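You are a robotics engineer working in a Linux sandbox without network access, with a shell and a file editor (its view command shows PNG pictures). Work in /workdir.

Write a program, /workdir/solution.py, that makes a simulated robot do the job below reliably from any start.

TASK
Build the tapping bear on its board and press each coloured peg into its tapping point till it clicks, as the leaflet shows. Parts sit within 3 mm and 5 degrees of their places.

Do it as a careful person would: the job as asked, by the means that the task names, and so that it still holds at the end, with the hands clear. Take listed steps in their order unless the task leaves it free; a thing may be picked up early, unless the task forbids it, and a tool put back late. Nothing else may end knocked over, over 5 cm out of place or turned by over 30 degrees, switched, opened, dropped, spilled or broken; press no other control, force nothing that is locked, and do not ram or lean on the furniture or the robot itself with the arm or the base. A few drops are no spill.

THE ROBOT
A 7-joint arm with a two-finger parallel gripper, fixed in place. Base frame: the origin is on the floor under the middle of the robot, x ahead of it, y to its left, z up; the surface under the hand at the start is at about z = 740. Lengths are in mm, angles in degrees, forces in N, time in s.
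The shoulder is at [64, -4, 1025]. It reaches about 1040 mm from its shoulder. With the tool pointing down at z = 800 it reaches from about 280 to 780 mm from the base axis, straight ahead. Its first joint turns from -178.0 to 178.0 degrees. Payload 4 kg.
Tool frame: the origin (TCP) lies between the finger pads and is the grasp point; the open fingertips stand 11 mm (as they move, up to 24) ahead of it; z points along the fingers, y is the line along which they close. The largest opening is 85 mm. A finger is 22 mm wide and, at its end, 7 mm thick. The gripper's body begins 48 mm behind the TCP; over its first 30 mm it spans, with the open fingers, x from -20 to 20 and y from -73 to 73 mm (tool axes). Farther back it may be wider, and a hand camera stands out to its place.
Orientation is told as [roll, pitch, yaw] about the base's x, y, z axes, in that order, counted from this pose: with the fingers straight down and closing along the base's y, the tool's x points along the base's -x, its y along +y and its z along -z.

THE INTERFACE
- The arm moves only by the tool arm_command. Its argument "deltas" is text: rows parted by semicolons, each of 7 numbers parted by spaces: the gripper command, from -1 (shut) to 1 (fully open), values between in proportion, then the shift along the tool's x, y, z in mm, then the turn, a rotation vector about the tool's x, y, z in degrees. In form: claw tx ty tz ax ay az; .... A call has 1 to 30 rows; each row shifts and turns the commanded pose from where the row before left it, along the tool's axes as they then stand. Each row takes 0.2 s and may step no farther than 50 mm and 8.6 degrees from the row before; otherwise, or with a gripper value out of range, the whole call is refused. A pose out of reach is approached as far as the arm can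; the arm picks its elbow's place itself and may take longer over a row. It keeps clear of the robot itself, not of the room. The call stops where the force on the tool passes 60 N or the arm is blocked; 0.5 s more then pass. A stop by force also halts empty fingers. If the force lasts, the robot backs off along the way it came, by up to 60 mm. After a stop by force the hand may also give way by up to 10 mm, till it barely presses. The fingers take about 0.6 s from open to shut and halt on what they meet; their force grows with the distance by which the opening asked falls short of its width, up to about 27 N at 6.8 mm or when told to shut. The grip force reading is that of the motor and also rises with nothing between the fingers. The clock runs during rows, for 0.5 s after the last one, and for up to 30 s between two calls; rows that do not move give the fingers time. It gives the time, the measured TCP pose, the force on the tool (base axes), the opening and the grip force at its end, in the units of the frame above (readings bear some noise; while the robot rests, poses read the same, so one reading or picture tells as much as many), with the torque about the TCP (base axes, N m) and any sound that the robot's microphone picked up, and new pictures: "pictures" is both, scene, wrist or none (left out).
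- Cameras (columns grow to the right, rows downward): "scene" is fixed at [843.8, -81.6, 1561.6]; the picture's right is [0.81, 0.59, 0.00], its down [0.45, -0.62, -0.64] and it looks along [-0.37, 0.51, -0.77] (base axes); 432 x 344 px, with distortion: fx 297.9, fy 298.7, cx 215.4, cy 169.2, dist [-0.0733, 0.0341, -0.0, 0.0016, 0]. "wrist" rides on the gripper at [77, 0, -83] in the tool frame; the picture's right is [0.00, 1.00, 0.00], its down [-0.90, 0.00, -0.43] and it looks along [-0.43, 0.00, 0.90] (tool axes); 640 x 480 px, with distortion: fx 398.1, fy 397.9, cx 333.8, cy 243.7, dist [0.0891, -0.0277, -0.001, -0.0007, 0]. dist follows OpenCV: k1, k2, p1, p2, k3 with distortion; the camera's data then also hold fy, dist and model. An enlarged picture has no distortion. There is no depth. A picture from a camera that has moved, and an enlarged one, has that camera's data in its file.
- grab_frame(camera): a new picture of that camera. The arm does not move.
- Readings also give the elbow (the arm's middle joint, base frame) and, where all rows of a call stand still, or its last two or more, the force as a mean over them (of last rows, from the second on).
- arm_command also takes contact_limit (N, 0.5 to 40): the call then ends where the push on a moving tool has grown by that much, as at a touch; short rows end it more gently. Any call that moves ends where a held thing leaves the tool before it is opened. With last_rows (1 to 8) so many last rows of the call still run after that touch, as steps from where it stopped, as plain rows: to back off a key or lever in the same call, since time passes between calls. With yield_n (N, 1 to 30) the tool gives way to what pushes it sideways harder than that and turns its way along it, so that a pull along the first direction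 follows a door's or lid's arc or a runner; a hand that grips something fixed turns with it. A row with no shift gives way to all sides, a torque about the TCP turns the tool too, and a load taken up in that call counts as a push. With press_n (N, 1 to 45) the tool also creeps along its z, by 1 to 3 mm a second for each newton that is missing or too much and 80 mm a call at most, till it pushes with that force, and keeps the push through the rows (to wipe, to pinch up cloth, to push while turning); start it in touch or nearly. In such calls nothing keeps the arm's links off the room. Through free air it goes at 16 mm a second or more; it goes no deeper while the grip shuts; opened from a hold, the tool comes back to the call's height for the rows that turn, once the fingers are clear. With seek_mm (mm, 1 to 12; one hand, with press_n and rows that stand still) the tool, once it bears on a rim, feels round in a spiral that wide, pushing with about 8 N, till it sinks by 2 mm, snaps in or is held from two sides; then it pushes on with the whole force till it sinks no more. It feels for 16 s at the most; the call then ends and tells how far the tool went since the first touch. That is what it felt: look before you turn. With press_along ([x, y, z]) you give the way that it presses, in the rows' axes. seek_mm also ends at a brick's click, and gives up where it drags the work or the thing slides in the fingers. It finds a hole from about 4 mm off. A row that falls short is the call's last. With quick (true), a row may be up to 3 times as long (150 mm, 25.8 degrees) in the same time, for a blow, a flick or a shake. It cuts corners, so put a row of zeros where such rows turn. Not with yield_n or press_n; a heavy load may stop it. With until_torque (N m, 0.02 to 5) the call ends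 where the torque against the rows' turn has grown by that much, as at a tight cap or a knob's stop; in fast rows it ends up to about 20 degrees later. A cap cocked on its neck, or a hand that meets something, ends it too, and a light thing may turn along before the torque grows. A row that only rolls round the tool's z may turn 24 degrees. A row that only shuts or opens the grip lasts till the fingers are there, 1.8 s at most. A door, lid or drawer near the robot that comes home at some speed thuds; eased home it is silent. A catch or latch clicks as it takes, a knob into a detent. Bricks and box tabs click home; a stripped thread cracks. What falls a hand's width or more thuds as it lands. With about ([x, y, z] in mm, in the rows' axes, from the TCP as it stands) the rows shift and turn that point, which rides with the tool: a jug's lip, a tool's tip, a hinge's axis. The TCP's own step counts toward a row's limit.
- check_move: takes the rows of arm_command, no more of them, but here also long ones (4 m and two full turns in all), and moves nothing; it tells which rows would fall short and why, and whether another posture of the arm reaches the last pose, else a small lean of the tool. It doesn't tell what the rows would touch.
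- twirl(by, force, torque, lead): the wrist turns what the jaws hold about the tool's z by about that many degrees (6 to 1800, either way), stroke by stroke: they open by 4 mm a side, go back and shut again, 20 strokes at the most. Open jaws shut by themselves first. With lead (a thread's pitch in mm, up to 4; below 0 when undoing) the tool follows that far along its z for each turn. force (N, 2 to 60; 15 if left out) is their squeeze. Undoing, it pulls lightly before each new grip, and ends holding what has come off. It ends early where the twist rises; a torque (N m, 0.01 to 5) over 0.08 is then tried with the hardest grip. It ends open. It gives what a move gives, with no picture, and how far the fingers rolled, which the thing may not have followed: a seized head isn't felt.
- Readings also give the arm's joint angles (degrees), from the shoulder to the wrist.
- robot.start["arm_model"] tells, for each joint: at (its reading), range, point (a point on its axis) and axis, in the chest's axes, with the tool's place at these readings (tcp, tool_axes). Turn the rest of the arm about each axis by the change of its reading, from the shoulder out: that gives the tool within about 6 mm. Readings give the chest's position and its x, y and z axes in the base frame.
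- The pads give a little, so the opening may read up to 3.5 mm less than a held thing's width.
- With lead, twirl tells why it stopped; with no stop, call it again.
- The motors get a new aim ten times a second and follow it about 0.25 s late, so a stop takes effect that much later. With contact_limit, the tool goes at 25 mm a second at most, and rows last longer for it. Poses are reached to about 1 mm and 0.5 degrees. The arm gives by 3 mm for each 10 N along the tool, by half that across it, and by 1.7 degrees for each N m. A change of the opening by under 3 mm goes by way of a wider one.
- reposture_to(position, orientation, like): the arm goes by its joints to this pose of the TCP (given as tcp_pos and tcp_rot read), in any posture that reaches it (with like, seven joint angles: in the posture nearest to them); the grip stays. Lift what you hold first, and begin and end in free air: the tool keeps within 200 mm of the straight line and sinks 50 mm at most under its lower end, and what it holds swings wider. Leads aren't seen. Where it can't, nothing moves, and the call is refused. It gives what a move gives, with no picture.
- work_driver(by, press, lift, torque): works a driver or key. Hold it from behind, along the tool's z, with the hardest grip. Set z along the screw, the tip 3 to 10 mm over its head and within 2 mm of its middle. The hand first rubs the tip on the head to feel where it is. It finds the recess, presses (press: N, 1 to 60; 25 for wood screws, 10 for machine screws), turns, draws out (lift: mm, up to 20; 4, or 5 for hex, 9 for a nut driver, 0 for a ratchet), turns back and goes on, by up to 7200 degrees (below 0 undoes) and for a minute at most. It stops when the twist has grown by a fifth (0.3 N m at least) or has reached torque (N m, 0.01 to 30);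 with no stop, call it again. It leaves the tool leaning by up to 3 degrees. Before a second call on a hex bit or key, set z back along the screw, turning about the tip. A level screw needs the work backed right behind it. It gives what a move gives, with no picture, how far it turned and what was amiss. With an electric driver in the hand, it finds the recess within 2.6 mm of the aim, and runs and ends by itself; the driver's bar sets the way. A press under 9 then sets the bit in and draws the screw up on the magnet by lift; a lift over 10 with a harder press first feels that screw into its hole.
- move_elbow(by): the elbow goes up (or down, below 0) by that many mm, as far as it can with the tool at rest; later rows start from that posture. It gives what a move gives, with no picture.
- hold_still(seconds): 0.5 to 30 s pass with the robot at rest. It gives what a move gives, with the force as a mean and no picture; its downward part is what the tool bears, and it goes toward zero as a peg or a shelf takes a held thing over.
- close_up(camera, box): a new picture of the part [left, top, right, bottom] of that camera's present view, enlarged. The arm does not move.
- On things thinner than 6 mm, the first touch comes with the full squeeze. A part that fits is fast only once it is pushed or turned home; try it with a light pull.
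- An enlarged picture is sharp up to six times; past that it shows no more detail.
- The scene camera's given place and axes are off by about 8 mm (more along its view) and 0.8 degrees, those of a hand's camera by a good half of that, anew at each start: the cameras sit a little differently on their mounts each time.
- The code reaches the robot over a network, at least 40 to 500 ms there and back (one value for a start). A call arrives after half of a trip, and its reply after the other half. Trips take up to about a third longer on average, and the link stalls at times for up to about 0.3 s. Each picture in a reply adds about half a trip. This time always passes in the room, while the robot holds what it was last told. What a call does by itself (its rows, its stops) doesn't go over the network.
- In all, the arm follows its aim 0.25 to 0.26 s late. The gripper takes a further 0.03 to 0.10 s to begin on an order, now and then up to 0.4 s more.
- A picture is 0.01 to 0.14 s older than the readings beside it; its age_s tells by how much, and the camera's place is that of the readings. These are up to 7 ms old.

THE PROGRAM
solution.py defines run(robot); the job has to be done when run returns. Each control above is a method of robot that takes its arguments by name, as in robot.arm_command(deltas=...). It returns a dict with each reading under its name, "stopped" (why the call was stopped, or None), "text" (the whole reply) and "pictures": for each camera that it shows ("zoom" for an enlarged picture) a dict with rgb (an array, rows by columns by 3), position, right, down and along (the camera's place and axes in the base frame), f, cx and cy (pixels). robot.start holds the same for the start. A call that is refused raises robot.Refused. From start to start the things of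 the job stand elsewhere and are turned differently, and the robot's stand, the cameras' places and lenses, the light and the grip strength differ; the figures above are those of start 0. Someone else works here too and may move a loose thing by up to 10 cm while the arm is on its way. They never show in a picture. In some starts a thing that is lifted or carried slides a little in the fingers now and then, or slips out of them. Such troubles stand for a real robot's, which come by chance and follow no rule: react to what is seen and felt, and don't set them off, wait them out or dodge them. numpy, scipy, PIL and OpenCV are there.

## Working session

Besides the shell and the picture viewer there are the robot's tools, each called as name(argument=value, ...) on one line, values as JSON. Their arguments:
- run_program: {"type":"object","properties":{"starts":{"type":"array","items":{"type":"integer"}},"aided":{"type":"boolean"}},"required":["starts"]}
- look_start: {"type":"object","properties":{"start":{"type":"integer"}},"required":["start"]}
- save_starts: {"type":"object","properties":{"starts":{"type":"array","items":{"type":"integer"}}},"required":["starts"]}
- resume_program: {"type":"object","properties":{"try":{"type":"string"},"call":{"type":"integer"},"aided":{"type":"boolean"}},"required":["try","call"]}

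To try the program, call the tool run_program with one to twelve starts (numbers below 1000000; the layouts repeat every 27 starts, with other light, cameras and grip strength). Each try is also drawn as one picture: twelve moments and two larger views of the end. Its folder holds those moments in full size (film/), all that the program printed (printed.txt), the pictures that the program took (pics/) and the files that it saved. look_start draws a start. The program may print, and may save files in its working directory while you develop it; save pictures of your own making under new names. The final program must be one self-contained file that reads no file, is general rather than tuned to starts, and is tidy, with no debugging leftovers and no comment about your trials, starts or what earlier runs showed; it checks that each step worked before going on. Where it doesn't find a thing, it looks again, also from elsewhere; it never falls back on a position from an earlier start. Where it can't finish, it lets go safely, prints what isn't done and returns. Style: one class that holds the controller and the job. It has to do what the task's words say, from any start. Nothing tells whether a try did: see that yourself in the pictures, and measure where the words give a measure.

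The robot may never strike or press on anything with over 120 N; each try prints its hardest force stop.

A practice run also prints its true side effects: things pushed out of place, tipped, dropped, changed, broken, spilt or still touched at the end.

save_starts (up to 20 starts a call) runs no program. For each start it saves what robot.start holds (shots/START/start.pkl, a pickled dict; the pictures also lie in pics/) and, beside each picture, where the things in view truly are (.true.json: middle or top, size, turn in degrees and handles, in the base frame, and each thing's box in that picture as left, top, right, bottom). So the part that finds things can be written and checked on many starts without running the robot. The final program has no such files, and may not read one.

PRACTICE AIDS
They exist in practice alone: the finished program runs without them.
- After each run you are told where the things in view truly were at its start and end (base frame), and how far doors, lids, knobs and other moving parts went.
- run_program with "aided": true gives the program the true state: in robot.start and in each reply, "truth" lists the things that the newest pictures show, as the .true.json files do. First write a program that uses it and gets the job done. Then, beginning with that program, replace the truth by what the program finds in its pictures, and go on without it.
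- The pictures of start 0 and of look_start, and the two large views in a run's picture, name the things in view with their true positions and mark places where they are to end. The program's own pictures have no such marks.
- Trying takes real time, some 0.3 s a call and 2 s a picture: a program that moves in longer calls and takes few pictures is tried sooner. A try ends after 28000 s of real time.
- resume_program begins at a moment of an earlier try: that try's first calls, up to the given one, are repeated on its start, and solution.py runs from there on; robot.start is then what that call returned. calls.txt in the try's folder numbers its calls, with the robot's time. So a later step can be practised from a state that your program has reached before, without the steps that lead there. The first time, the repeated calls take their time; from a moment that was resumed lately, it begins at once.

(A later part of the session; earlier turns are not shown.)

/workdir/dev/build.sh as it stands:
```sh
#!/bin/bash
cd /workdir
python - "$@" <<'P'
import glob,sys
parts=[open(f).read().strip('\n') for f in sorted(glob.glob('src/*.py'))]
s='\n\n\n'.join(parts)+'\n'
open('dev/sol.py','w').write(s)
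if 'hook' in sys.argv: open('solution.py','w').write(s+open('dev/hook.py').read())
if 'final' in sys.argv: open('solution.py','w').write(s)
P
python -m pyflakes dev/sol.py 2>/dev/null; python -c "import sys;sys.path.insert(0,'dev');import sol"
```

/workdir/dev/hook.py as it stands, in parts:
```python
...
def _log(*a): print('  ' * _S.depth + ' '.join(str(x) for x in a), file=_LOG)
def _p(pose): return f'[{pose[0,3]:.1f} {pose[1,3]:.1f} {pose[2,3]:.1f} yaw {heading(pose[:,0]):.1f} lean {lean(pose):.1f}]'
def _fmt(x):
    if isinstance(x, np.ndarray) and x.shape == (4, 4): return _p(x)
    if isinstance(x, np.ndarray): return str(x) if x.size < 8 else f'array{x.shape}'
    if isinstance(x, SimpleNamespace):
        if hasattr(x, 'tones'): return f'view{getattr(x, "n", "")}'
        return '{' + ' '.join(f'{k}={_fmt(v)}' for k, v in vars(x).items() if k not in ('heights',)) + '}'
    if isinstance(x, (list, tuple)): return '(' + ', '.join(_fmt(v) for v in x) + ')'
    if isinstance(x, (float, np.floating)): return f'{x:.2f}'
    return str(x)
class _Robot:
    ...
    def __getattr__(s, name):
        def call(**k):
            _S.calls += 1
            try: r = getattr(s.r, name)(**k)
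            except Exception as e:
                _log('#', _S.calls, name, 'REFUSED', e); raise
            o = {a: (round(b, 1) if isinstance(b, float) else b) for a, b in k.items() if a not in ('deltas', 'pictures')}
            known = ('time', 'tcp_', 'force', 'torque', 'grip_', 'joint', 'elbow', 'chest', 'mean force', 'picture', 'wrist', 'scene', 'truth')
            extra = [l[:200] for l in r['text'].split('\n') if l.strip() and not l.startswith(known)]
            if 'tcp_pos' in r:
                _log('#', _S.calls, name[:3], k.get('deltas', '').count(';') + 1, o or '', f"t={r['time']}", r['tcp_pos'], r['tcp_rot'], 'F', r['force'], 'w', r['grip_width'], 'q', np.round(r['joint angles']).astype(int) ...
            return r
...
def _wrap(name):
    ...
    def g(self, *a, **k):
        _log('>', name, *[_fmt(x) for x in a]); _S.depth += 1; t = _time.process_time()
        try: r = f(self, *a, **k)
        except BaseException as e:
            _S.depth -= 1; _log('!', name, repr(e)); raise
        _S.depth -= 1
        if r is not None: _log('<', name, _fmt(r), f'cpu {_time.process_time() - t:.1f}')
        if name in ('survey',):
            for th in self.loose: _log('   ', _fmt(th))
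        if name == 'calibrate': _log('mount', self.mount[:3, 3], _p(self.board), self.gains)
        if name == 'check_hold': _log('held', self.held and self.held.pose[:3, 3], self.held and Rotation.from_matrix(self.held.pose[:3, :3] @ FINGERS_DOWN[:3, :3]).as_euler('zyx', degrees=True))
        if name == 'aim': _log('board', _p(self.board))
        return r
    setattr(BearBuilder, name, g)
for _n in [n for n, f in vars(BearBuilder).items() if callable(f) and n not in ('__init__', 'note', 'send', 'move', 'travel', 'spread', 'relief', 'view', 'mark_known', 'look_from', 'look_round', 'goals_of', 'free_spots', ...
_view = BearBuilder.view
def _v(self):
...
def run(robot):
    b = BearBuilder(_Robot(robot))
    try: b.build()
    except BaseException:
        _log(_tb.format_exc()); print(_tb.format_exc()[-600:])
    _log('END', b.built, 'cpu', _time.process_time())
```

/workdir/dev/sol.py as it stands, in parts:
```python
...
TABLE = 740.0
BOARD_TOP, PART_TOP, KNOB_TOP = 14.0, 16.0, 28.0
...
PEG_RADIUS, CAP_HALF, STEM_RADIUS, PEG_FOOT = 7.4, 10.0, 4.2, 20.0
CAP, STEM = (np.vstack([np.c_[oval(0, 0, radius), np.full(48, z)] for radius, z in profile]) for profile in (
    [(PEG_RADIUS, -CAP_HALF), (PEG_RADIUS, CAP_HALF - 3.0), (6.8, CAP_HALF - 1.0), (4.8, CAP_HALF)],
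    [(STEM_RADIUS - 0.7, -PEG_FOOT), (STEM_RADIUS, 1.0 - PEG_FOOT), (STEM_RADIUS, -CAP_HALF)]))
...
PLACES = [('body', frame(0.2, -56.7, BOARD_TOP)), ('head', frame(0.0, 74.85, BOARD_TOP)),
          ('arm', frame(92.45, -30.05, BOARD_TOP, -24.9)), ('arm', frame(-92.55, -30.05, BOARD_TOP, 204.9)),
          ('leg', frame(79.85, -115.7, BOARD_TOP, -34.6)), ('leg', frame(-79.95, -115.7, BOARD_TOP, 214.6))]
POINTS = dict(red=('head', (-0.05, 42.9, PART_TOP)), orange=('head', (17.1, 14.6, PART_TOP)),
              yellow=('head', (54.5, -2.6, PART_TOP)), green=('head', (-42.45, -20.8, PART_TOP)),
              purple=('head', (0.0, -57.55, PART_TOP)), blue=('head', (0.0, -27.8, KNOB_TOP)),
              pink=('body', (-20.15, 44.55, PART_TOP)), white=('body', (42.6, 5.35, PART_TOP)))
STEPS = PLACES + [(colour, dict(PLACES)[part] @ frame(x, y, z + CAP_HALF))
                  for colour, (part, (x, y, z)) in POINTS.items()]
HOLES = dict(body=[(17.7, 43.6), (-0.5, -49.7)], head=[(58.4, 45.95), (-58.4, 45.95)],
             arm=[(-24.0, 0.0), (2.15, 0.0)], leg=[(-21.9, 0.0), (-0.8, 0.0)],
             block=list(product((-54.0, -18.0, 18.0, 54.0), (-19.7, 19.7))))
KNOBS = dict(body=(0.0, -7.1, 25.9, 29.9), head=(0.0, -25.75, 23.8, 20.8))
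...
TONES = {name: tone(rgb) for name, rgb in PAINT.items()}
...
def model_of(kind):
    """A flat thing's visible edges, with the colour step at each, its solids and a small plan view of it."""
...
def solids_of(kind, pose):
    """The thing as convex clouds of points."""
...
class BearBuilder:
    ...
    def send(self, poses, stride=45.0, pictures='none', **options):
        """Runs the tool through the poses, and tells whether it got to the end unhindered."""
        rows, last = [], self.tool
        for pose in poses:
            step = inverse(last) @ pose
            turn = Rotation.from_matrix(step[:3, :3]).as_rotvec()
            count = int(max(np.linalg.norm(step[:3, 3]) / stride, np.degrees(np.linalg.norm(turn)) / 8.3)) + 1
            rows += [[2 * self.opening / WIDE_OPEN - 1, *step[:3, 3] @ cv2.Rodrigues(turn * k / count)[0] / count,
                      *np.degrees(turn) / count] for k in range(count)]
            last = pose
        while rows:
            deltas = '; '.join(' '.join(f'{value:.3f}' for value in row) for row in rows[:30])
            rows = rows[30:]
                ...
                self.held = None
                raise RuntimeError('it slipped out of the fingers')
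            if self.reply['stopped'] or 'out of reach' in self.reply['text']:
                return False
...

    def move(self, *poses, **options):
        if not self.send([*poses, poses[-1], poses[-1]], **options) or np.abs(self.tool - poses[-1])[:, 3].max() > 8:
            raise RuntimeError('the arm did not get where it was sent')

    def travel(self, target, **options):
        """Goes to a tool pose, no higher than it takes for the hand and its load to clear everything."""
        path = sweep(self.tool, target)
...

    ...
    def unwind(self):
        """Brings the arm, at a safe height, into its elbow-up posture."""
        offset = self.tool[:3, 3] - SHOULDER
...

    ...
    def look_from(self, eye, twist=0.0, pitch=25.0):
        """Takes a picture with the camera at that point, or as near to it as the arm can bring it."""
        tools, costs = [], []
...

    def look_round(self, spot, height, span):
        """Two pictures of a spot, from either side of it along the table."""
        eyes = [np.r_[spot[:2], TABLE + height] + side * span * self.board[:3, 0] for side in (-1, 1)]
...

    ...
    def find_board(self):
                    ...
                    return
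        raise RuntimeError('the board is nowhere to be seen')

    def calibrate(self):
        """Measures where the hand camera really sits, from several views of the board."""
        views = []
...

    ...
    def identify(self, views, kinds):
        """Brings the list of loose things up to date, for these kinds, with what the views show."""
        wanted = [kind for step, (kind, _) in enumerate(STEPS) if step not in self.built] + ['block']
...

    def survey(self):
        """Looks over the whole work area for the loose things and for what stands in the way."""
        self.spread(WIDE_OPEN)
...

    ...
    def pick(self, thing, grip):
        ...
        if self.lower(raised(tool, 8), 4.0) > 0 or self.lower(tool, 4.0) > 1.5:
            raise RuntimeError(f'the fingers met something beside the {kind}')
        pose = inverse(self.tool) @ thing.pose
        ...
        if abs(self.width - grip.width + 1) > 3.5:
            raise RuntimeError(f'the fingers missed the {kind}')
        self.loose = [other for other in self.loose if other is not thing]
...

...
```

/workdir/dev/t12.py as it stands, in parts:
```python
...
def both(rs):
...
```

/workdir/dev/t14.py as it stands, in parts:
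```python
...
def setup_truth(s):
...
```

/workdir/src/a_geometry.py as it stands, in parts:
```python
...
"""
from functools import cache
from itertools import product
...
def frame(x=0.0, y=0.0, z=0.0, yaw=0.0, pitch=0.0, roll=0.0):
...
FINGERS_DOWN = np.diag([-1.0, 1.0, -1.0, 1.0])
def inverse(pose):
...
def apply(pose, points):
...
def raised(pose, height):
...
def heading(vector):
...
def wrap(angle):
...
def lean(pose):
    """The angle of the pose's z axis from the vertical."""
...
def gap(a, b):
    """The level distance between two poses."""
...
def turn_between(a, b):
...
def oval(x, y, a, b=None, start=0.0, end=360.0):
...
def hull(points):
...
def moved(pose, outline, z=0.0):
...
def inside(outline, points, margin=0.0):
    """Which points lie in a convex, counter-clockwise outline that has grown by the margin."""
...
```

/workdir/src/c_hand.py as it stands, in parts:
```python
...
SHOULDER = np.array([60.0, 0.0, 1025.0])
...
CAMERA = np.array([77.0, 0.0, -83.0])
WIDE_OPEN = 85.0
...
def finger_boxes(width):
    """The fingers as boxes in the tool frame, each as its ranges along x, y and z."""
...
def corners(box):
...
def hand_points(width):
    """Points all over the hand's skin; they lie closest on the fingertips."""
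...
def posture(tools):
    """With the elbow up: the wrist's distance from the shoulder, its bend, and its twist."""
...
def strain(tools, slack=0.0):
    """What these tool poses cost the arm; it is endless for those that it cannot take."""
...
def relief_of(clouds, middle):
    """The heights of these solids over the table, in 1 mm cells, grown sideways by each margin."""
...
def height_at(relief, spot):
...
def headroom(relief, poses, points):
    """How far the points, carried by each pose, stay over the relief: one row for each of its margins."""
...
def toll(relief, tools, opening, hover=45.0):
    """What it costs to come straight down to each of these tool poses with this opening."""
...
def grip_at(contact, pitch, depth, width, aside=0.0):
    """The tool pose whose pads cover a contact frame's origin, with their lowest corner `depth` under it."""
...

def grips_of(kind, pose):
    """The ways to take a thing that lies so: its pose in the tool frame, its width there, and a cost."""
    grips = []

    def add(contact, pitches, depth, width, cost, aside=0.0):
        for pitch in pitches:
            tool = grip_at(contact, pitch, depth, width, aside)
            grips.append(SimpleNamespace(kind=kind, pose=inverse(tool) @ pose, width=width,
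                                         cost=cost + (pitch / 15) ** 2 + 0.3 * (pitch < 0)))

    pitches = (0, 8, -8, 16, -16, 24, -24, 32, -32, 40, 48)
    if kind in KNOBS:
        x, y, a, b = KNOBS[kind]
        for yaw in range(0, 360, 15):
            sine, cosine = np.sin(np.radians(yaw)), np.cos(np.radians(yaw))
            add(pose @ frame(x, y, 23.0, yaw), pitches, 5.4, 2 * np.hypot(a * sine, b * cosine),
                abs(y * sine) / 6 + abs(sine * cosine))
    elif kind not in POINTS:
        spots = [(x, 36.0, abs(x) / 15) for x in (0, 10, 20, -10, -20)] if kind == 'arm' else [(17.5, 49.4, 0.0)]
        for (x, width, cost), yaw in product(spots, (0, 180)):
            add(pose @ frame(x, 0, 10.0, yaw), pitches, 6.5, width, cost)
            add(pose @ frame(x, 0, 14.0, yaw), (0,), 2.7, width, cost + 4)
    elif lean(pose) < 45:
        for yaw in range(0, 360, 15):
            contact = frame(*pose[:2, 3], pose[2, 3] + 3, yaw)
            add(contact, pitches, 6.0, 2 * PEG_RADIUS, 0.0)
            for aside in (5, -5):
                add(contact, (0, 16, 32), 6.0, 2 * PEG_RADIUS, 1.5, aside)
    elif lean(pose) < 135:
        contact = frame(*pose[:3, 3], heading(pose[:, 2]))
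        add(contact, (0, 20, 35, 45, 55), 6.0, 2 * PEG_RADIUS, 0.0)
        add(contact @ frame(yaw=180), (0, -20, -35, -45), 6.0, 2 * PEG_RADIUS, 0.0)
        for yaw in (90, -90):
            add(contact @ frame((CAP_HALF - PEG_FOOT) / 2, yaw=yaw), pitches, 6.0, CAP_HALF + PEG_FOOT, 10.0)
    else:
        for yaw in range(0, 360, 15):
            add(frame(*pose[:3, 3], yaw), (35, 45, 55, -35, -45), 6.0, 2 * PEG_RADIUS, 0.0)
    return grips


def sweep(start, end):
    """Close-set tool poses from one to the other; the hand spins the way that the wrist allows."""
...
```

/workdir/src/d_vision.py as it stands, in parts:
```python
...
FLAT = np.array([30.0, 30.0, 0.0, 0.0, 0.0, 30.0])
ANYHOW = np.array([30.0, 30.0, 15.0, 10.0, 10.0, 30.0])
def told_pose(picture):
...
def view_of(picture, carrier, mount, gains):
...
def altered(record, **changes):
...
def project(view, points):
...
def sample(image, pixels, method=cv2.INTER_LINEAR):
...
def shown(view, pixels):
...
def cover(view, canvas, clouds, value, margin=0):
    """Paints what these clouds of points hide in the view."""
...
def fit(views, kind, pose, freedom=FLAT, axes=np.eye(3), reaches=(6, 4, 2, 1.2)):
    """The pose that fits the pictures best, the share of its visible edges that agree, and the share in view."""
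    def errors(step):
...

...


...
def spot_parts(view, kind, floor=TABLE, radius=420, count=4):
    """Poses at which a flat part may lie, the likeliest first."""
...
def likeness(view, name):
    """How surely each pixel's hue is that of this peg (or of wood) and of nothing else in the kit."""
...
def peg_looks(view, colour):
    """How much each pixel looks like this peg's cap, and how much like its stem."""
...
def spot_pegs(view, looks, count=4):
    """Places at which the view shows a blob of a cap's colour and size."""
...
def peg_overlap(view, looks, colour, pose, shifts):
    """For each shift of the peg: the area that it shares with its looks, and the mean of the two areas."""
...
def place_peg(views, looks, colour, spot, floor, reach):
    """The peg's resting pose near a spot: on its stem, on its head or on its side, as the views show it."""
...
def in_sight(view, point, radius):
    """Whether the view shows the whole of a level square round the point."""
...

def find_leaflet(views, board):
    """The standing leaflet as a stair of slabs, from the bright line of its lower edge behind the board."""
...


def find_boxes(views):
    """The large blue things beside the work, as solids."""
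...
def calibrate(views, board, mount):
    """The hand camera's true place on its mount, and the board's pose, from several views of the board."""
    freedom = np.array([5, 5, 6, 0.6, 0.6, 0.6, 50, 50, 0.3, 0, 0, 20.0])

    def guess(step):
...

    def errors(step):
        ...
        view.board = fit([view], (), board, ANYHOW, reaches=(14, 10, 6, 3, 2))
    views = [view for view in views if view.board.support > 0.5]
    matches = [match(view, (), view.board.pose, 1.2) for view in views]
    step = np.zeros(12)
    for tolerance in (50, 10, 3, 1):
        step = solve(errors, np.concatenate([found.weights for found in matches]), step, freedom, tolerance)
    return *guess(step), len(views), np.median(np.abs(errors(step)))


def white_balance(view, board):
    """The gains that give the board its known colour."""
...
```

```bash
cd /workdir && cp -r src src_v1 && cat > src/e_job.py <<'P'
# ---------------------------------------------------------------------------------------------
# The job. Whatever goes amiss raises RuntimeError; the hand then backs off, looks again and retries.
# ---------------------------------------------------------------------------------------------

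SLACK = 9.0
HOVER = 45.0
CRUISE = 42.0
ATTEMPTS = 14
ALL_KINDS = [*HOLES, *POINTS]


class BearBuilder:
    def __init__(self, robot):
        self.robot = robot
        self.clicks = 0
        self.note(robot.start)
        self.mount = inverse(self.tool) @ told_pose(robot.start['pictures']['wrist'])
        self.gains = np.ones(3)
        self.opening = WIDE_OPEN
        self.board = None
        self.built = ()
        self.held = None
        self.loose, self.fixtures, self.overview, self.decoys = [], [], [], []
        self.wary = self.hindered = False

    # ---- moving -------------------------------------------------------------------------------

    def note(self, reply):
        self.reply = reply
        self.tool = frame(*reply['tcp_pos'], *reply['tcp_rot'][::-1]) @ FINGERS_DOWN
        self.width = float(np.clip(reply['grip_width'], 0, WIDE_OPEN))
        self.clicks += any(sound in str(reply.get('heard')) for sound in ('snap', 'click'))

    def send(self, poses, stride=45.0, pictures='none', **options):
        """Runs the tool through the poses, and tells whether it got to the end unhindered."""
        rows, last = [], self.tool
        for pose in poses:
            step = inverse(last) @ pose
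            turn = Rotation.from_matrix(step[:3, :3]).as_rotvec()
            count = int(max(np.linalg.norm(step[:3, 3]) / stride, np.degrees(np.linalg.norm(turn)) / 8.3)) + 1
            rows += [[2 * self.opening / WIDE_OPEN - 1, *step[:3, 3] @ cv2.Rodrigues(turn * k / count)[0] / count,
                      *np.degrees(turn) / count] for k in range(count)]
            last = pose
        while rows:
            deltas = '; '.join(' '.join(f'{value:.3f}' for value in row) for row in rows[:30])
            rows = rows[30:]
            self.note(self.robot.arm_command(deltas=deltas, pictures='none' if rows else pictures, **options))
            if self.held and (self.width < self.held.width - 9 or 'left the' in str(self.reply['stopped'])):
                self.forget_hold()
                raise RuntimeError('it slipped out of the fingers')
            if self.reply['stopped'] or 'out of reach' in self.reply['text']:
                return False
        return True

    def move(self, *poses, **options):
        """Goes through the poses in free air, and makes good what the arm is left short of the last one."""
        target = poses[-1]
        for path, tolerance in ((poses, 4.0), ((), 7.0)):
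            if not self.send([*path, target, target], **options):
                break
            if np.linalg.norm(self.tool[:3, 3] - target[:3, 3]) < tolerance:
                return
        self.hindered = True
        raise RuntimeError('the arm did not get where it was sent')

    def travel(self, target, **options):
        """Goes to a tool pose, no higher than it takes for the hand and its load to clear everything."""
        path = sweep(self.tool, target)
        points = hand_points(round(max(self.width, self.opening)))
        if self.held:
            points = np.vstack([points, *solids_of(self.held.kind, self.held.pose)])
        need = np.maximum(12 - headroom(self.relief(), path, points)[-1], 0)
        if gap(self.tool, target) > 30:
            need = np.maximum(need, TABLE + CRUISE - path[:, 2, 3] - (path[:, 2, :3] @ points.T).min(1))
        need = cv2.dilate(need[None], np.ones((1, 5), np.uint8))[0]
        need = np.minimum(np.maximum.accumulate(need), np.maximum.accumulate(need[::-1])[::-1])
        path = [raised(pose, lift) for pose, lift in zip(path, need)]
        start = [path[0]] * 2 if need[0] > 1 else []
        end = [path[-1]] * 2 if need[-1] > 1 else []
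        self.move(*start, *(path[1:-1] if self.held else path[2:-1:2]), *end, target, **options)

    def lower(self, target, force, **options):
        """Goes slowly to a pose just below, till a touch of that force; it tells how much of the way is left."""
        self.send([target, target], stride=5.0, contact_limit=force, **options)
        return self.tool[2, 3] - target[2, 3]

    def feel_in(self, force):
        """Presses straight down and feels round for the hole."""
        self.send([self.tool] * 3, press_n=force, seek_mm=4, press_along=(-self.tool[2, :3]).tolist())

    def ease(self):
        """Takes the push off whatever the tool bears on."""
        for _ in range(4):
            if self.reply['force'][2] > 4:
                self.send([raised(self.tool, self.reply['force'][2] / 3)])

    def spread(self, opening):
        self.opening = float(min(opening, WIDE_OPEN))
        self.send([self.tool] * 2)

    def unwind(self):
        """Brings the arm, at a safe height, into its elbow-up posture."""
        offset = self.tool[:3, 3] - SHOULDER
        azimuth = float(heading(offset))
        self.send([raised(self.tool, np.clip(TABLE + 330 - self.tool[2, 3], 0, 400))], stride=25.0)
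        for radius in (np.clip(np.linalg.norm(offset[:2]), 450, 550), 500):
            spot = apply(frame(*SHOULDER[:2], TABLE + 340, azimuth), [radius, 0, 0]).tolist()
            with suppress(self.robot.Refused):
                self.note(self.robot.reposture_to(position=spot, orientation=[0, 0, wrap(azimuth + 180)],
                                                  like=[azimuth, 20, 0, 80, 0, 80, 0]))
                break
        self.hindered = False

    # ---- looking ------------------------------------------------------------------------------

    def relief(self, without=()):
        clouds = [cloud for thing in self.loose if not any(thing is other for other in without)
                  for cloud in solids_of(thing.kind, thing.pose)]
        return relief_of(self.fixtures + solids_of(self.built, self.board) + clouds, self.board[:3, 3])

    def view(self):
        """The newest picture of the hand camera, less what the fingers cover in it."""
        view = view_of(self.reply['pictures']['wrist'], self.tool, self.mount, self.gains)
        cover(view, view.free, [apply(self.tool, corners(box)) for box in finger_boxes(self.width)], 0, 4)
        return view

    def past_load(self, view):
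        """The view, less what the held thing covers in it."""
        load = solids_of(self.held.kind, self.tool @ self.held.pose) if self.held else []
        return altered(view, free=cover(view, view.free.copy(), load, 0, 5))

    def mark_known(self, view):
        """Marks the wood and the painted rings in a view, lest they be taken for pegs."""
        parts = [(thing.kind, thing.pose) for thing in self.loose if thing.kind not in POINTS]
        parts += [(STEPS[step][0], self.place_of(step)) for step in self.built if step < len(PLACES)]
        for kind, pose in parts:
            cover(view, view.wood, solids_of(kind, pose), 1, 2)
            cover(view, view.rings, [moved(pose, oval(x, y, 10.5), z) for part, (x, y, z) in POINTS.values()
                                     if part == kind], 1)
        for step in self.built:
            if step >= len(PLACES):
                cover(view, view.rings, [apply(self.place_of(step), CAP)], 1, 3)

    def look_from(self, eye, twist=0.0, pitch=25.0):
        """Takes a picture with the camera at that point, or as near to it as the arm can bring it."""
        tools, costs = [], []
        for back, spin, tip in product(range(0, 201, 40), range(-120, 121, 20), range(5, 46, 5)):
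            tool = frame(*eye, heading(eye - SHOULDER)) @ frame(-back, 0, -back / 4, 180 + spin, tip) @ FINGERS_DOWN
            tools.append(tool @ frame(*-CAMERA))
            costs.append(back / 6 + abs(spin - twist) / 30 + abs(tip - pitch) / 10)
        tools = np.array(tools)
        costs = costs + strain(tools)
        order = np.argsort(costs)[:300]
        order = order[np.isfinite(costs[order]) & (headroom(self.relief(), tools[order], hand_points(85))[-1] > 10)]
        if not len(order):
            return []
        self.travel(tools[order[0]], pictures='wrist')
        return [self.past_load(self.view())]

    def look_round(self, spot, height, span):
        """Two pictures of a spot, from either side of it along the table."""
        if not self.held:
            self.opening = WIDE_OPEN
        eyes = [np.r_[spot[:2], TABLE + height] + side * span * self.board[:3, 0] for side in (-1, 1)]
        eyes.sort(key=lambda eye: np.linalg.norm(eye - self.tool[:3, 3]))
        views = [view for eye in eyes for view in self.look_from(eye)]
        if not views:
            raise RuntimeError('the camera cannot be brought there')
        return views

    def spot_board(self, view, radius, freedom):
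        fits = [fit([view], self.built, pose, freedom, reaches=(14, 9, 6, 4, 2))
                for pose in spot_parts(view, self.built, radius=radius)]
        return max(fits, key=lambda found: found.support * min(found.share, 0.6))

    def find_board(self):
        """Finds the board where the scene camera shows it, or else by sweeping the hand camera over the table."""
        picture = self.robot.grab_frame(camera='scene')['pictures']['scene']
        self.board = self.spot_board(view_of(picture, told_pose(picture), np.eye(4), 1.0), 1300, FLAT).pose
        spots = [self.board[:2, 3]] + [apply(frame(yaw=yaw), [550, 0, 0])[:2] for yaw in (45, 15, -15, -45, 75)]
        for spot in spots:
            for view in self.look_from(np.r_[spot, TABLE + 400]):
                found = self.spot_board(view, 450, ANYHOW)
                if found.support > 0.6:
                    self.board = frame(*found.pose[:2, 3], TABLE, heading(found.pose[:, 0]))
                    self.gains = self.gains * white_balance(view, found.pose)
                    return
        raise RuntimeError('the board is nowhere to be seen')

    def calibrate(self):
        """Measures where the hand camera really sits, from several views of the board."""
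        views = []
        for x, y, height, twist, pitch in ((0, -130, 270, 0, 45), (-90, -60, 240, 100, 15), (-110, 10, 300, 0, 25),
                                           (0, 50, 260, 0, 10), (110, 10, 300, 0, 25), (90, -60, 240, -100, 15)):
            views += self.look_from(apply(self.board, [x, y, height]), twist, pitch)
        self.mount, self.board = calibrate(views, self.board, self.mount)

    def identify(self, views, kinds):
        """Brings the list of loose things up to date, for these kinds, with what the views show."""
        wanted = [STEPS[step][0] for step in self.open_steps()] + ['block']
        if self.held:
            wanted.remove(self.held.kind)
        seated = [self.place_of(step) for step in self.built if step < len(PLACES)]
        for pegs in (False, True):
            group = [kind for kind in dict.fromkeys(wanted) if kind in kinds and (kind in POINTS) == pegs]
            sightings = [altered(thing, merit=thing.merit - 0.05) for thing in self.loose if thing.kind in group
                         and not any(in_sight(view, thing.pose[:3, 3], 20 if pegs else 45) for view in views)]
            self.loose = [thing for thing in self.loose if thing.kind not in group]
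            if pegs and group:
                for view in views:
                    self.mark_known(view)
                floors = self.relief(without=[thing for thing in self.loose if thing.kind in POINTS])
                sightings += [found for kind in group for found in find_pegs(views, kind, floors, self.board)]
            else:
                sightings += [found for kind in group for found in find_parts(views, kind, self.wary)
                              if all(np.linalg.norm(found.pose[:3, 3] - pose[:3, 3]) > 12 for pose in seated)]
            for found in sorted(sightings, key=lambda found: -found.merit):
                rivals = self.loose + [decoy for decoy in self.decoys if decoy.kind == found.kind]
                if (sum(thing.kind == found.kind for thing in self.loose) < wanted.count(found.kind)
                        and all(gap(found.pose, thing.pose) > 12 for thing in rivals)):
                    self.loose.append(found)

    def survey(self, shift=0.0):
        """Looks over the whole work area for the loose things and for what stands in the way."""
        if not self.held:
            self.opening = WIDE_OPEN
        spots = [(x + shift, -140) for x in range(400, -401, -200)] + [(x - shift, 90) for x in range(-400, 401, 200)]
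        self.overview = [view for x, y in spots for view in self.look_from(apply(self.board, [x, y, 380]))]
        self.fixtures = self.fixtures or find_leaflet(self.overview, self.board) + find_boxes(self.overview)
        self.identify(self.overview, ALL_KINDS)

    def locate(self, step):
        """Finds the step's thing and takes a close look at it."""
        kind = STEPS[step][0]

        def nearest(pose):
            return min((thing for thing in self.loose if thing.kind == kind),
                       key=lambda thing: gap(thing.pose, pose), default=None)

        shifts = [0.0, 70.0]
        thing = nearest(self.place_of(step))
        for _ in range(7):
            if thing:
                spot = thing.pose
                views = self.look_round(spot[:3, 3], 210 if kind in POINTS else 260, 45)
                self.identify(views, ALL_KINDS if self.wary else [kind])
                thing = nearest(spot)
                if thing and gap(thing.pose, spot) < 30:
                    if thing.merit > (0.45 if kind == 'white' else 0.6):
                        return thing
                    self.decoys.append(thing)
                    self.loose = [other for other in self.loose if other is not thing]
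                    thing = None
                elif thing and gap(thing.pose, spot) > 160:
                    thing = None
            elif shifts:
                self.wary = True
                self.survey(shifts.pop(0))
                thing = nearest(self.place_of(step))
        self.decoys = []
        raise RuntimeError(f'the {kind} is not to be seen')

    def in_place(self, step, views):
        """Whether the views show the step's thing in its place."""
        kind, place = STEPS[step][0], self.place_of(step)
        if kind in POINTS:
            return stands_at(views, kind, place)
        found = fit(views, kind, place, ANYHOW)
        off = inverse(place) @ found.pose
        return (found.support > 0.5 and np.linalg.norm(off[:2, 3]) < 4 and abs(off[2, 3]) < 5
                and turn_between(place, found.pose) < 5)

    def review(self):
        """Looks the board over from both sides, and reopens every step whose thing is not in its place."""
        views = self.look_round(self.board[:3, 3], 330, 130)
        found = max((self.spot_board(view, 450, FLAT) for view in views), key=lambda found: found.support)
        found = fit(views, self.built, found.pose)
        if found.support > 0.5 and (gap(found.pose, self.board) > 2 or turn_between(found.pose, self.board) > 1):
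            self.board = found.pose
        for step in self.built:
            spot = self.place_of(step)[:3, 3]
            if not self.in_place(step, views) and not self.in_place(step, self.look_round(spot, 250, 120)):
                self.built = tuple(other for other in self.built if other != step)
                self.loose.append(loose_thing(STEPS[step][0], self.place_of(step)))
                self.wary = True

    # ---- planning -----------------------------------------------------------------------------

    def open_steps(self):
        return [step for step in range(len(STEPS)) if step not in self.built]

    def place_of(self, step):
        return self.board @ STEPS[step][1]

    def free_spots(self, kind, pose, relief):
        """Poses in which a thing that is now at that pose could be set down on the table, and what each costs."""
        spots = [self.board @ frame(x, y) for x, y in product(range(-360, 421, 30), range(-120, 181, 30))]
        if kind in POINTS:
            outline = np.vstack([oval(0, 0, radius) for radius in (1, 10, 20, 30, 40)])
            rests = [frame(z=PEG_FOOT, yaw=yaw) for yaw in range(0, 360, 15)]
            rests += [frame(z=PEG_RADIUS, yaw=yaw, pitch=90) @ frame(yaw=spin)
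                      for yaw, spin in product(range(0, 360, 30), (0, 180))]
        else:
            outline = np.vstack([cloud[cloud[:, 2] == 0, :2] * share for cloud in model_of(kind).solids
                                 for share in (1, 0.7, 0.4)])
            spots = [spot @ frame(yaw=yaw) for spot in spots for yaw in range(0, 360, 30)]
            rests = [np.eye(4)]
        spots, points = np.array(spots), moved(np.eye(4), outline, 1.0)
        room = headroom(relief, spots, points)
        spots, tight = spots[room[2] > 0], room[3][room[2] > 0] < 0
        costs = (3.0 * tight + 200 * clutter(self.overview, spots, points[::3], solids_of(kind, pose))
                 + [gap(spot, pose) / 150 + abs(gap(spot, frame(*SHOULDER)) - 560) / 60 for spot in spots])
        order = np.argsort(costs)[:8 if kind in POINTS else 250]
        return (spots[order, None] @ np.array(rests)).reshape(-1, 4, 4), np.repeat(costs[order], len(rests))

    def plan(self, step, thing=None, aside=False):
        """Chooses a grip (unless the thing is held) and a goal: the step's place, or a better start for it."""
        kind, place = STEPS[step][0], self.place_of(step)
        relief, known = self.relief(without=[thing]), {}
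        goals = np.array([place @ frame(yaw=yaw) for yaw in range(0, 360, 15 if kind in POINTS else 360)])

        def tolls(grips, poses):
            keys = [(id(poses), *np.round(grip.pose[:3].ravel(), 2)) for grip in grips]
            for grip, key in zip(grips, keys):
                if key not in known:
                    tools = poses @ inverse(grip.pose)
                    known[key] = toll(relief, tools, grip.width + SLACK) + np.abs(tools - self.tool)[:, :3, 0].sum(1) / 5
            return np.array([known[key] for key in keys])

        grips = grips_of(kind, thing.pose) if thing else [self.held]
        picks = np.array([grip.cost + toll(relief, grip.tool[None], grip.width + SLACK)[0] if thing else 0.0
                          for grip in grips])
        grips, picks = [grip for grip, cost in zip(grips, picks) if cost < np.inf], picks[picks < np.inf, None]
        if not grips:
            raise RuntimeError(f'there is no way to take the {kind}')
        costs = picks + tolls(grips, goals) + (np.inf if aside else 0.0)
        poses = goals
        if costs.min() > 18:
            spots, detours = self.free_spots(kind, thing.pose if thing else self.tool @ self.held.pose, relief)
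            later = grips_of(kind, place) + (grips_of(kind, place @ frame(pitch=90)) if kind in POINTS else [])
            onward = tolls(later, goals).min(1) + [grip.cost for grip in later]
            roundabout = [60 + (lean(spot) if kind in POINTS else turn_between(spot, place)) / 5 for spot in spots]
            onward = np.minimum((tolls(later, spots) + onward[:, None]).min(0), roundabout)
            costs = np.hstack([costs, picks + tolls(grips, spots) + detours + onward + 4])
            poses = np.vstack([goals, spots])
        if costs.min() == np.inf:
            raise RuntimeError(f'there is nowhere to go with the {kind}')
        row, column = np.unravel_index(costs.argmin(), costs.shape)
        return SimpleNamespace(grip=grips[row], goal=poses[column], final=column < len(goals), cost=costs.min())

    # ---- handling -----------------------------------------------------------------------------

    def pick(self, thing, grip):
        """Hovers over the thing, makes sure that it is still there, takes it and lifts it."""
        kind = thing.kind
        self.opening = min(grip.width + SLACK, WIDE_OPEN)
        self.travel(raised(grip.tool, HOVER), pictures='wrist')
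        view = self.view()
        if kind in POINTS:
            self.mark_known(view)
        found = refind(view, thing)
        if found.support < 0.45:
            raise RuntimeError(f'the {kind} is no longer where it was')
        tool = found.pose @ inverse(thing.pose) @ grip.tool
        if self.lower(raised(tool, 8), 4.0) > 3 or self.lower(tool, 4.0) > 2.5:
            raise RuntimeError(f'the fingers met something beside the {kind}')
        pose = inverse(self.tool) @ tool @ grip.pose
        pose[1, 3] = grip.pose[1, 3]
        self.spread(0)
        if abs(self.width - grip.width + 1) > 4:
            self.spread(grip.width + SLACK)
            raise RuntimeError(f'the fingers missed the {kind}')
        self.loose = [other for other in self.loose if other is not thing]
        self.held = altered(grip, pose=pose)
        self.move(raised(self.tool, 25), stride=12.0, pictures='wrist')
        self.check_hold(self.view())

    def check_hold(self, view):
        """Measures how the held thing sits in the fingers; if it cannot be made out, it is set down again."""
        found = fit_held(view, self.held.kind, self.held.pose)
        if found.support > 0.5:
            self.held.pose = inverse(self.tool) @ found.pose
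        return found

    def forget_hold(self):
        self.loose.append(loose_thing(self.held.kind, self.tool @ self.held.pose))
        self.held = None

    def release(self, **options):
        self.ease()
        self.forget_hold()
        self.spread(self.width + SLACK - 1)
        self.move(raised(self.tool, HOVER), stride=10.0, **options)

    def carry(self, goal, height):
        """Brings the held thing over a goal; if it has slid on the way, the hand makes up for it."""
        for _ in range(3):
            self.travel(raised(goal, height) @ inverse(self.held.pose), pictures='wrist')
            view = self.view()
            self.check_hold(view)
            pose = self.tool @ self.held.pose
            if np.linalg.norm(pose[:3, 3] - raised(goal, height)[:3, 3]) < 6 and turn_between(pose, goal) < 4:
                return view
            if toll(self.relief(), goal[None] @ inverse(self.held.pose), self.held.width + SLACK)[0] == np.inf:
                break
        raise RuntimeError(f'the {self.held.kind} has shifted in the fingers')

    def put_down(self, goal):
        self.carry(goal, 20)
        self.lower(raised(goal, 6) @ inverse(self.held.pose), 3.0)
        self.lower(raised(goal, -4) @ inverse(self.held.pose), 2.5)
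        self.release()

    def aim(self, goal, height):
        """Hovers over the held thing's place; gives the tool pose that seats it, from one picture of both."""
        view = self.past_load(self.carry(goal, height))
        board = fit([view], self.built, self.board, np.array([1.0, 1.0, 0, 0, 0, 0.2]), reaches=(4, 2, 1.2))
        shift, support = board.pose @ inverse(self.board), board.support
        if self.held.kind in POINTS:
            kind = POINTS[self.held.kind][0]
            place = self.board @ dict(PLACES)[kind]
            part = fit([view], kind, shift @ place, np.array([0.5, 0.5, 0, 0, 0, 0.3]), reaches=(2, 1.5, 1.2))
            shift, support = part.pose @ inverse(place), part.support
        self.aimed = (support, board.support, board.share, (shift @ goal - goal)[:3, 3])
        if support < 0.4 and board.share > 0:
            self.review()
            raise RuntimeError('the place is not where it was')
        return shift @ goal @ inverse(self.held.pose)

    def mount_part(self, step, goal):
        """Lowers the held part on to its dowels, and sees that it lies flat in its place."""
        seat = self.aim(goal, 30)
        self.lower(raised(seat, 19), 5.0)
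        if self.lower(raised(seat, -4), 7.0) > 7:
            self.feel_in(10)
            self.ease()
        if self.tool[2, 3] - seat[2, 3] > 4:
            raise RuntimeError('it did not go on to its dowels')
        self.release(pictures='wrist')
        if not self.in_place(step, [self.view()]):
            raise RuntimeError('it does not lie in its place')
        self.finish(step)

    def insert_peg(self, step, goal):
        """Sets the held peg in its tapping point and presses till it clicks."""
        seat, clicks = self.aim(goal, 27), self.clicks
        self.lower(raised(seat, 15), 4.0)
        if self.lower(seat, 5.0) > 7.5:
            self.feel_in(16)
            self.ease()
        if self.clicks == clicks and self.tool[2, 3] - seat[2, 3] > 7.5:
            raise RuntimeError('it did not find its hole')
        if self.clicks == clicks:
            self.lower(raised(self.tool, -20), 16.0)
        self.release()
        if self.clicks == clicks:
            self.press_home(step)
        self.finish(step)

    def press_home(self, step):
        """Presses with the shut fingertips on a peg that stands in its tapping point."""
        clicks, top = self.clicks, raised(self.place_of(step), CAP_HALF)
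        tools = np.array([grip_at(top @ frame(yaw=yaw), pitch, 11 * np.sin(np.radians(pitch)), 0.0, 0.15 * pitch)
                          for yaw, pitch in product(range(0, 360, 15), (0, 8, 16, 24))])
        others = self.relief(without=[thing for thing in self.loose if thing.kind == STEPS[step][0]])
        tool = tools[(toll(others, tools, 0.0) + 30 * (1 + tools[:, 2, 2])).argmin()]
        self.opening = 0.0
        self.travel(raised(tool, 25))
        left = self.lower(raised(tool, 12), 4.0) + 12
        for force in (18.0, 35.0):
            if self.clicks == clicks and -2.5 < left < 14:
                self.lower(raised(self.tool, -30), force)
                self.ease()
                left = self.tool[2, 3] - tool[2, 3]
        self.move(raised(self.tool, HOVER))
        if self.clicks == clicks and abs(left) > 2:
            raise RuntimeError('it did not click')

    def finish(self, step):
        place = self.place_of(step)
        self.loose = [thing for thing in self.loose if thing.kind != STEPS[step][0] or gap(thing.pose, place) > 50]
        self.built += (step,)
        self.wary = False

    # ---- the job ------------------------------------------------------------------------------

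    def advance(self, step):
        """One attempt at a step: its thing is fetched, and goes to its place or to a better start."""
        kind, place = STEPS[step][0], self.place_of(step)
        if self.held and self.held.kind != kind:
            self.set_aside()
        if not self.held:
            near = any(thing.kind == kind and gap(thing.pose, place) < 30 for thing in self.loose)
            if near and self.in_place(step, self.look_round(place[:3, 3], 250, 120)):
                if kind in POINTS:
                    self.press_home(step)
                return self.finish(step)
            thing = self.locate(step)
            self.pick(thing, self.plan(step, thing).grip)
        plan = self.plan(step)
        if not plan.final:
            return self.put_down(plan.goal)
        return self.insert_peg(step, plan.goal) if kind in POINTS else self.mount_part(step, plan.goal)

    def set_aside(self):
        step = next(step for step in self.open_steps() if STEPS[step][0] == self.held.kind)
        self.put_down(self.plan(step, aside=True).goal)

    def back_off(self):
        """Lifts the hand clear after trouble; if the arm itself was hindered, it is brought into its posture."""
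        self.wary = True
        with suppress(RuntimeError):
            self.ease()
            self.send([raised(self.tool, np.clip(TABLE + 110 - self.tool[2, 3], 0, HOVER))], stride=12.0)
            if self.hindered:
                self.unwind()

    def persist(self, name, action, done):
        """Repeats an action till it is done, and tells whether it was."""
        for _ in range(ATTEMPTS):
            if done():
                break
            try:
                action()
            except (RuntimeError, self.robot.Refused) as trouble:
                print(f'{name}: {trouble}')
                self.back_off()
        return done()

    def prepare(self):
        self.unwind()
        self.find_board()
        self.calibrate()
        self.survey()

    def build(self):
        if self.persist('first look', self.prepare, lambda: bool(self.overview)):
            for _ in range(3):
                while self.open_steps():
                    step = self.open_steps()[0]
                    if not self.persist(STEPS[step][0], lambda: self.advance(step), lambda: self.open_steps()[:1] != [step]):
                        return
                self.review()
                if not self.open_steps():
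                    return

    def leave(self):
        """Lets go safely, takes the hand away and says how the job stands."""
        self.persist('letting go', self.set_aside, lambda: not self.held)
        with suppress(RuntimeError, self.robot.Refused):
            self.send([raised(self.tool, max(TABLE + 250 - self.tool[2, 3], 0))], stride=25.0)
        undone = [STEPS[step][0] + ' peg' * (step >= len(PLACES)) for step in self.open_steps()]
        print('Not done: ' + ', '.join(undone) if undone else 'The bear is built and all its pegs are home.')


def run(robot):
    builder = BearBuilder(robot)
    try:
        builder.build()
    finally:
        builder.leave()
P
python - <<'P'
s=open('/workdir/src/a_geometry.py').read()
s=s.replace("from functools import cache","from contextlib import suppress\nfrom functools import cache")
open('/workdir/src/a_geometry.py','w').write(s)

s=open('/workdir/src/c_hand.py').read()
a=s.index('def grips_of');b=s.index('def sweep')
s=s[:a]+'''def grips_of(kind, pose):
    """The ways to take a thing that lies so: the tool's pose, the thing's pose in the tool, its width and a cost."""
    grips = []

    def add(thing, contact, pitches, depth, width, cost, aside=0.0):
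        for pitch in pitches:
            tool = grip_at(contact, pitch, depth, width, aside)
            grips.append(SimpleNamespace(kind=kind, tool=tool, pose=inverse(tool) @ thing, width=width,
                                         cost=cost + (pitch / 15) ** 2 + 0.3 * (pitch < 0)))

    pitches = (0, 8, -8, 16, -16, 24, -24, 32, -32, 40, 48)
    if kind in KNOBS:
        x, y, a, b = KNOBS[kind]
        for yaw in range(0, 360, 15):
            sine, cosine = np.sin(np.radians(yaw)), np.cos(np.radians(yaw))
            add(pose, pose @ frame(x, y, 23.0, yaw), pitches, 5.4, 2 * np.hypot(a * sine, b * cosine),
                abs(y * sine) / 6 + abs(sine * cosine))
    elif kind not in POINTS:
        spots = [(x, 36.0, abs(x) / 15) for x in (0, 10, 20, -10, -20)] if kind == 'arm' else [(17.5, 49.4, 0.0)]
        for (x, width, cost), yaw in product(spots, (0, 180)):
            add(pose, pose @ frame(x, 0, 10.0, yaw), pitches, 6.5, width, cost)
            add(pose, pose @ frame(x, 0, 14.0, yaw), (0,), 2.7, width, cost + 4)
    elif 45 < lean(pose) < 135:
        contact = frame(*pose[:3, 3], heading(pose[:, 2]))
        peg = contact @ frame(pitch=90)
        add(peg, contact, (0, 20, 35, 45, 55), 6.0, 2 * PEG_RADIUS, 0.0)
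        add(peg, contact @ frame(yaw=180), (0, -20, -35, -45), 6.0, 2 * PEG_RADIUS, 0.0)
        for yaw in (90, -90):
            add(peg, contact @ frame((CAP_HALF - PEG_FOOT) / 2, yaw=yaw), pitches, 6.0, CAP_HALF + PEG_FOOT, 10.0)
    else:
        for yaw in range(0, 360, 15):
            peg = frame(*pose[:3, 3], yaw)
            if lean(pose) > 90:
                add(peg @ frame(roll=180), peg, (35, 45, 55, -35, -45), 6.0, 2 * PEG_RADIUS, 0.0)
            else:
                add(peg, raised(peg, 3), pitches, 6.0, 2 * PEG_RADIUS, 0.0)
                for aside in (5, -5):
                    add(peg, raised(peg, 3), (0, 16, 32), 6.0, 2 * PEG_RADIUS, 1.5, aside)
    return grips


'''+s[b:]
open('/workdir/src/c_hand.py','w').write(s)

s=open('/workdir/src/d_vision.py').read()
a=s.index('def find_leaflet')
s=s[:a]+'''def loose_thing(kind, pose):
    """A thing that is only believed to be at this pose."""
    return SimpleNamespace(kind=kind, pose=pose, merit=0.0)


def on_ray(view, point, height):
    """The point at that height which the view shows in the same spot as this one."""
    eye = view.pose[:3, 3]
    return eye + (point - eye) * (height - eye[2]) / (point[2] - eye[2])


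def find_parts(views, kind, perched):
    """Sightings of a flat part on the table and, if it may be perched, also askew on top of other things."""
    sightings = []
    for view in views:
        for pose in spot_parts(view, kind, count=6 if kind in ('arm', 'leg') else 3):
            if any(gap(pose, found.pose) < 10 and found.merit > 0.85 for found in sightings):
                continue
            top = pose[:3, 3] + [0, 0, PART_TOP]
            showing = [other for other in views if other is view or in_sight(other, top, 25)]
            for lift in (0, 7, 18, 30) if perched else (0,):
                start = frame(*(on_ray(view, top, top[2] + lift) - top)) @ pose
                freedom = ANYHOW if lift else FLAT
                found = fit([view], kind, start, freedom)
                if found.support > 0.4 and found.share > 0.6:
                    found = fit(showing, kind, found.pose, freedom, reaches=(5, 3, 1.5, 1.2))
                    if found.support > 0.55 and TABLE - 2 < found.pose[2, 3] < TABLE + 50:
                        sightings.append(altered(found, merit=found.support - 0.08 * bool(lift)))
                    if found.support > 0.88:
                        break
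    return sightings


def find_pegs(views, colour, floors, board):
    """Sightings of a peg on the table or on whatever the relief of floors holds."""
    looks = [peg_looks(view, colour) for view in views]
    tried, sightings = [], []
    for index, view in enumerate(views):
        for spot, lift in product(spot_pegs(view, looks[index]), (0, BOARD_TOP, BOARD_TOP + PART_TOP, 42)):
            spot = on_ray(view, np.r_[spot, TABLE + 15], TABLE + lift + (10 if lift else 15))
            floor = height_at(floors, spot)
            if (abs(floor - TABLE - lift) > 3 or apply(inverse(board), spot)[1] < -240
                    or any(np.linalg.norm(spot - other) < 12 for other in tried)):
                continue
            tried.append(spot)
            showing = [k for k, other in enumerate(views) if k == index or in_sight(other, spot, 14)]
            showing = sorted(showing, key=lambda k: np.linalg.norm(views[k].pose[:3, 3] - spot))[:3]
            found = place_peg([views[k] for k in showing], [looks[k] for k in showing], colour, spot, floor, 12)
            sightings.append(altered(found, merit=found.score * (0.6 + 0.4 * found.support) - 0.1 * (len(showing) < 2)))
    return [found for found in sightings if found.merit > 0.4]


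def refind(view, thing):
    """A known thing's pose, touched up in one close view; the support is low if the thing has gone."""
    if thing.kind not in POINTS:
        return fit([view], thing.kind, thing.pose, np.array([2, 2, 0, 0, 0, 2.0]), reaches=(3, 1.5, 1.2))
    found = fit([view], thing.kind, thing.pose, np.array([1.0, 1.0, 0, 0, 0, 0]), reaches=(2, 1.5, 1.2))
    pose = found.pose if found.support > 0.7 and gap(found.pose, thing.pose) < 3 else thing.pose
    shared, whole = peg_overlap(view, peg_looks(view, thing.kind), thing.kind, pose, np.zeros((1, 1, 3)))
    return altered(found, pose=pose, support=max((shared / whole).item(), found.support - 0.2))


def fit_held(view, kind, pose):
    """The held thing, searched for ever farther from the pose that it should have in the tool frame."""
    if kind in POINTS:
        freedom, reaches, shifts = np.array([0.5, 0.3, 0.5, 0, 2.0, 0]), (3, 2, 1.2), product((0, 4, -4), (0, 4, -4))
    else:
        freedom, reaches, shifts = np.array([2, 1, 2, 2, 4, 3.0]), (6, 4, 2, 1.2), product((0, 8, -8), (0, 6))
    best = None
    for (x, z), pitch in product(shifts, (0, 10, -10, 20, -20, 35, -35)):
        found = fit([view], kind, view.carrier @ frame(x, 0, z, pitch=pitch) @ pose, freedom, view.carrier[:3, :3], reaches)
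        found.merit = found.support * min(found.share / 0.2, 1) - 0.1 * bool(x or z or pitch)
        best = found if best is None or found.merit > best.merit else best
        if best.merit > 0.8:
            break
    return best


def stands_at(views, colour, pose):
    """Whether every view that shows the spot has the peg's colour where its cap would hide the part behind it."""
    shares = []
    for view in views:
        cap = cover(view, np.zeros_like(view.free), [apply(pose, CAP)], 1)
        cap = cover(view, cap, [moved(pose, oval(0, 0, 10.5), -CAP_HALF)], 0) * view.free > 0
        if cap.sum() > 25:
            shares.append(likeness(view, colour)[cap].mean())
    return bool(shares) and min(shares) > 0.4


def clutter(views, poses, points, own):
    """For each pose, the share of its points at which no view shows bare table, apart from a thing's own solids."""
    spots = poses[:, None, :3, 3] + points @ poses[:, :3, :3].transpose(0, 2, 1)
    bare = np.any([inside(hull(cloud[:, :2]), spots[..., :2], 8) for cloud in own], 0)
    for view in views if len(poses) else []:
        pixels = project(view, spots)
        tones = sample(cv2.blur(view.tones, (3, 3)), pixels) - [*TONES['grey'][:2], np.median(view.tones[::8, ::8, 2])]
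        bare |= shown(view, pixels) & (np.abs(tones) < [0.15, 0.15, 0.4]).all(-1)
    return 1 - bare.mean(1)


'''+s[a:]
s=s.replace("50, 50, 0.3, 0, 0, 20.0])","50, 50, 0, 0, 0, 20.0])")
s=s.replace('''    views = [view for view in views if view.board.support > 0.5]
''','''    views = [view for view in views if view.board.support > 0.5]
    if len(views) < 4:
        raise RuntimeError('too few views show the board')
''')
s=s.replace('''    return *guess(step), len(views), np.median(np.abs(errors(step)))
''','''    if np.median(np.abs(errors(step))) > 0.8:
        raise RuntimeError('the views of the board do not agree')
    return guess(step)
''')
open('/workdir/src/d_vision.py','w').write(s)

s=open('/workdir/dev/hook.py').read()
s=s.replace("'goals_of', 'free_spots', 'find_parts', 'find_pegs', 'identify', 'best_goal', 'build')","'free_spots', 'identify', 'build', 'open_steps', 'place_of', 'past_load', 'persist', 'ease', 'lower', 'forget_hold', 'spot_board')")
s=s.replace("if name == 'aim': _log('board', _p(self.board))","if name == 'aim': _log('aimed', _fmt(self.aimed))")
s=s.replace("""    except BaseException:
        _log(_tb.format_exc()); print(_tb.format_exc()[-600:])
""","""    except BaseException:
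        _log(_tb.format_exc()); print(_tb.format_exc()[-600:])
    b.leave()
""")
s=s.replace("_view = BearBuilder.view","""def _wrapf(name):
    f = globals()[name]
    def g(*a, **k):
        r = f(*a, **k); _log('=', name, _fmt(r)); return r
    globals()[name] = g
for _n in ('refind', 'stands_at'): _wrapf(_n)
_view = BearBuilder.view""")
s=s.replace("extra or '')","extra or '', r.get('heard') or '', r['stopped'] or '')")
s=s.replace("extra = [l[:200] for l in r['text'].split('\\n') if l.strip() and not l.startswith(known)]","extra = [l[:300] for l in r['text'].split('\\n') if l.strip() and not l.startswith(known) and 'changed by as much' not in l]")
s=s.replace("for k, v in vars(x).items() if k not in ('heights',))","for k, v in vars(x).items() if k not in ('heights',))")
open('/workdir/dev/hook.py','w').write(s)
P
dev/build.sh hook && cat > dev/t10.py <<'P'
from t14 import *
for s in [int(a) for a in sys.argv[1:]] or range(27):
    b=setup_truth(s);t0=time.time();b.fixtures=[apply(b.board@frame(0,300),corners(((-200,200),(0.42*(h-15)-8,205),(h,)))) for h in range(15,271,15)]
    out=[]
    for i,(k,place) in enumerate(STEPS):
        th=[t for t in b.loose if t.kind==k]
        if not th: out.append(k+'?');b.built+=(i,);continue
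        th=min(th,key=lambda t:gap(t.pose,b.board@place));o=k[:3]
        for _ in range(4):
            try: p=b.plan(i,th)
            except RuntimeError: o+='!FAIL';break
            o+=f':{180-lean(p.grip.tool):.0f}/{180-lean(p.goal@inverse(p.grip.pose)):.0f}' if p.cost>8 else ''
            if p.final: break
            th.pose=p.goal;o+='>'
        if len(o)>3: out.append(o)
        b.loose=[t for t in b.loose if t is not th];b.built+=(i,)
    print(s,round(gap(b.board,frame(*SHOULDER))),' '.join(out),round(time.time()-t0),flush=True)
P
python dev/t10.py 0 4 5 8 9 11 12 14 19 20
```

```text
0 623 hea:32/32> 6
4 649 hea:32/32 arm:32/32> 4
5 532  3
8 584  3
9 629 gre:40/40 3
11 655 hea:32/32> 4
12 545 gre:35/55> 3
14 590 ora:35/55> yel!FAIL 3
19 662 hea:24/24> 4
20 644 whi:8/8>:35/55> 3
```

```bash
cd /workdir && python - <<'P'
s=open('/workdir/src/c_hand.py').read()
a=s.index('    elif 45 < lean(pose) < 135:');b=s.index('    return grips\n')
s=s[:a]+'''    elif lean(pose) < 45:
        for yaw in range(0, 360, 15):
            peg = frame(*pose[:3, 3], yaw)
            add(peg, raised(peg, 3), pitches, 6.0, 2 * PEG_RADIUS, 0.0)
            for aside in (5, -5):
                add(peg, raised(peg, 3), (0, 16, 32), 6.0, 2 * PEG_RADIUS, 1.5, aside)
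    elif lean(pose) < 135:
        peg = frame(*pose[:3, 3], heading(pose[:, 2]), 90)
        add_slanting(peg, 0.0, (0, 20, 35, 45, 55))
        for yaw in (90, -90):
            add(peg, peg @ frame(z=(CAP_HALF - PEG_FOOT) / 2, pitch=-90) @ frame(yaw=yaw), pitches, 6.0,
                CAP_HALF + PEG_FOOT, 10.0)
    else:
        for yaw in range(0, 360, 15):
            add_slanting(frame(*pose[:3, 3], yaw, 180), -6.5, (-40, -45, -50))
'''+s[b:]
s=s.replace('''    pitches = (0, 8, -8,''','''    def add_slanting(peg, along, slants):
        contact = peg @ frame(z=along, pitch=-90)
        add(peg, contact, slants, 6.0, 2 * PEG_RADIUS, 0.0)
        add(peg, contact @ frame(yaw=180), np.negative(slants), 6.0, 2 * PEG_RADIUS, 0.0)

    pitches = (0, 8, -8,''')
open('/workdir/src/c_hand.py','w').write(s)
P
dev/build.sh hook; python dev/t10.py 12 14 20
```

```text
12 545 gre:35/55> 6
14 590 ora:35/55> yel:50/40>:35/55> 4
20 644 whi:8/8>:35/55> 3
```

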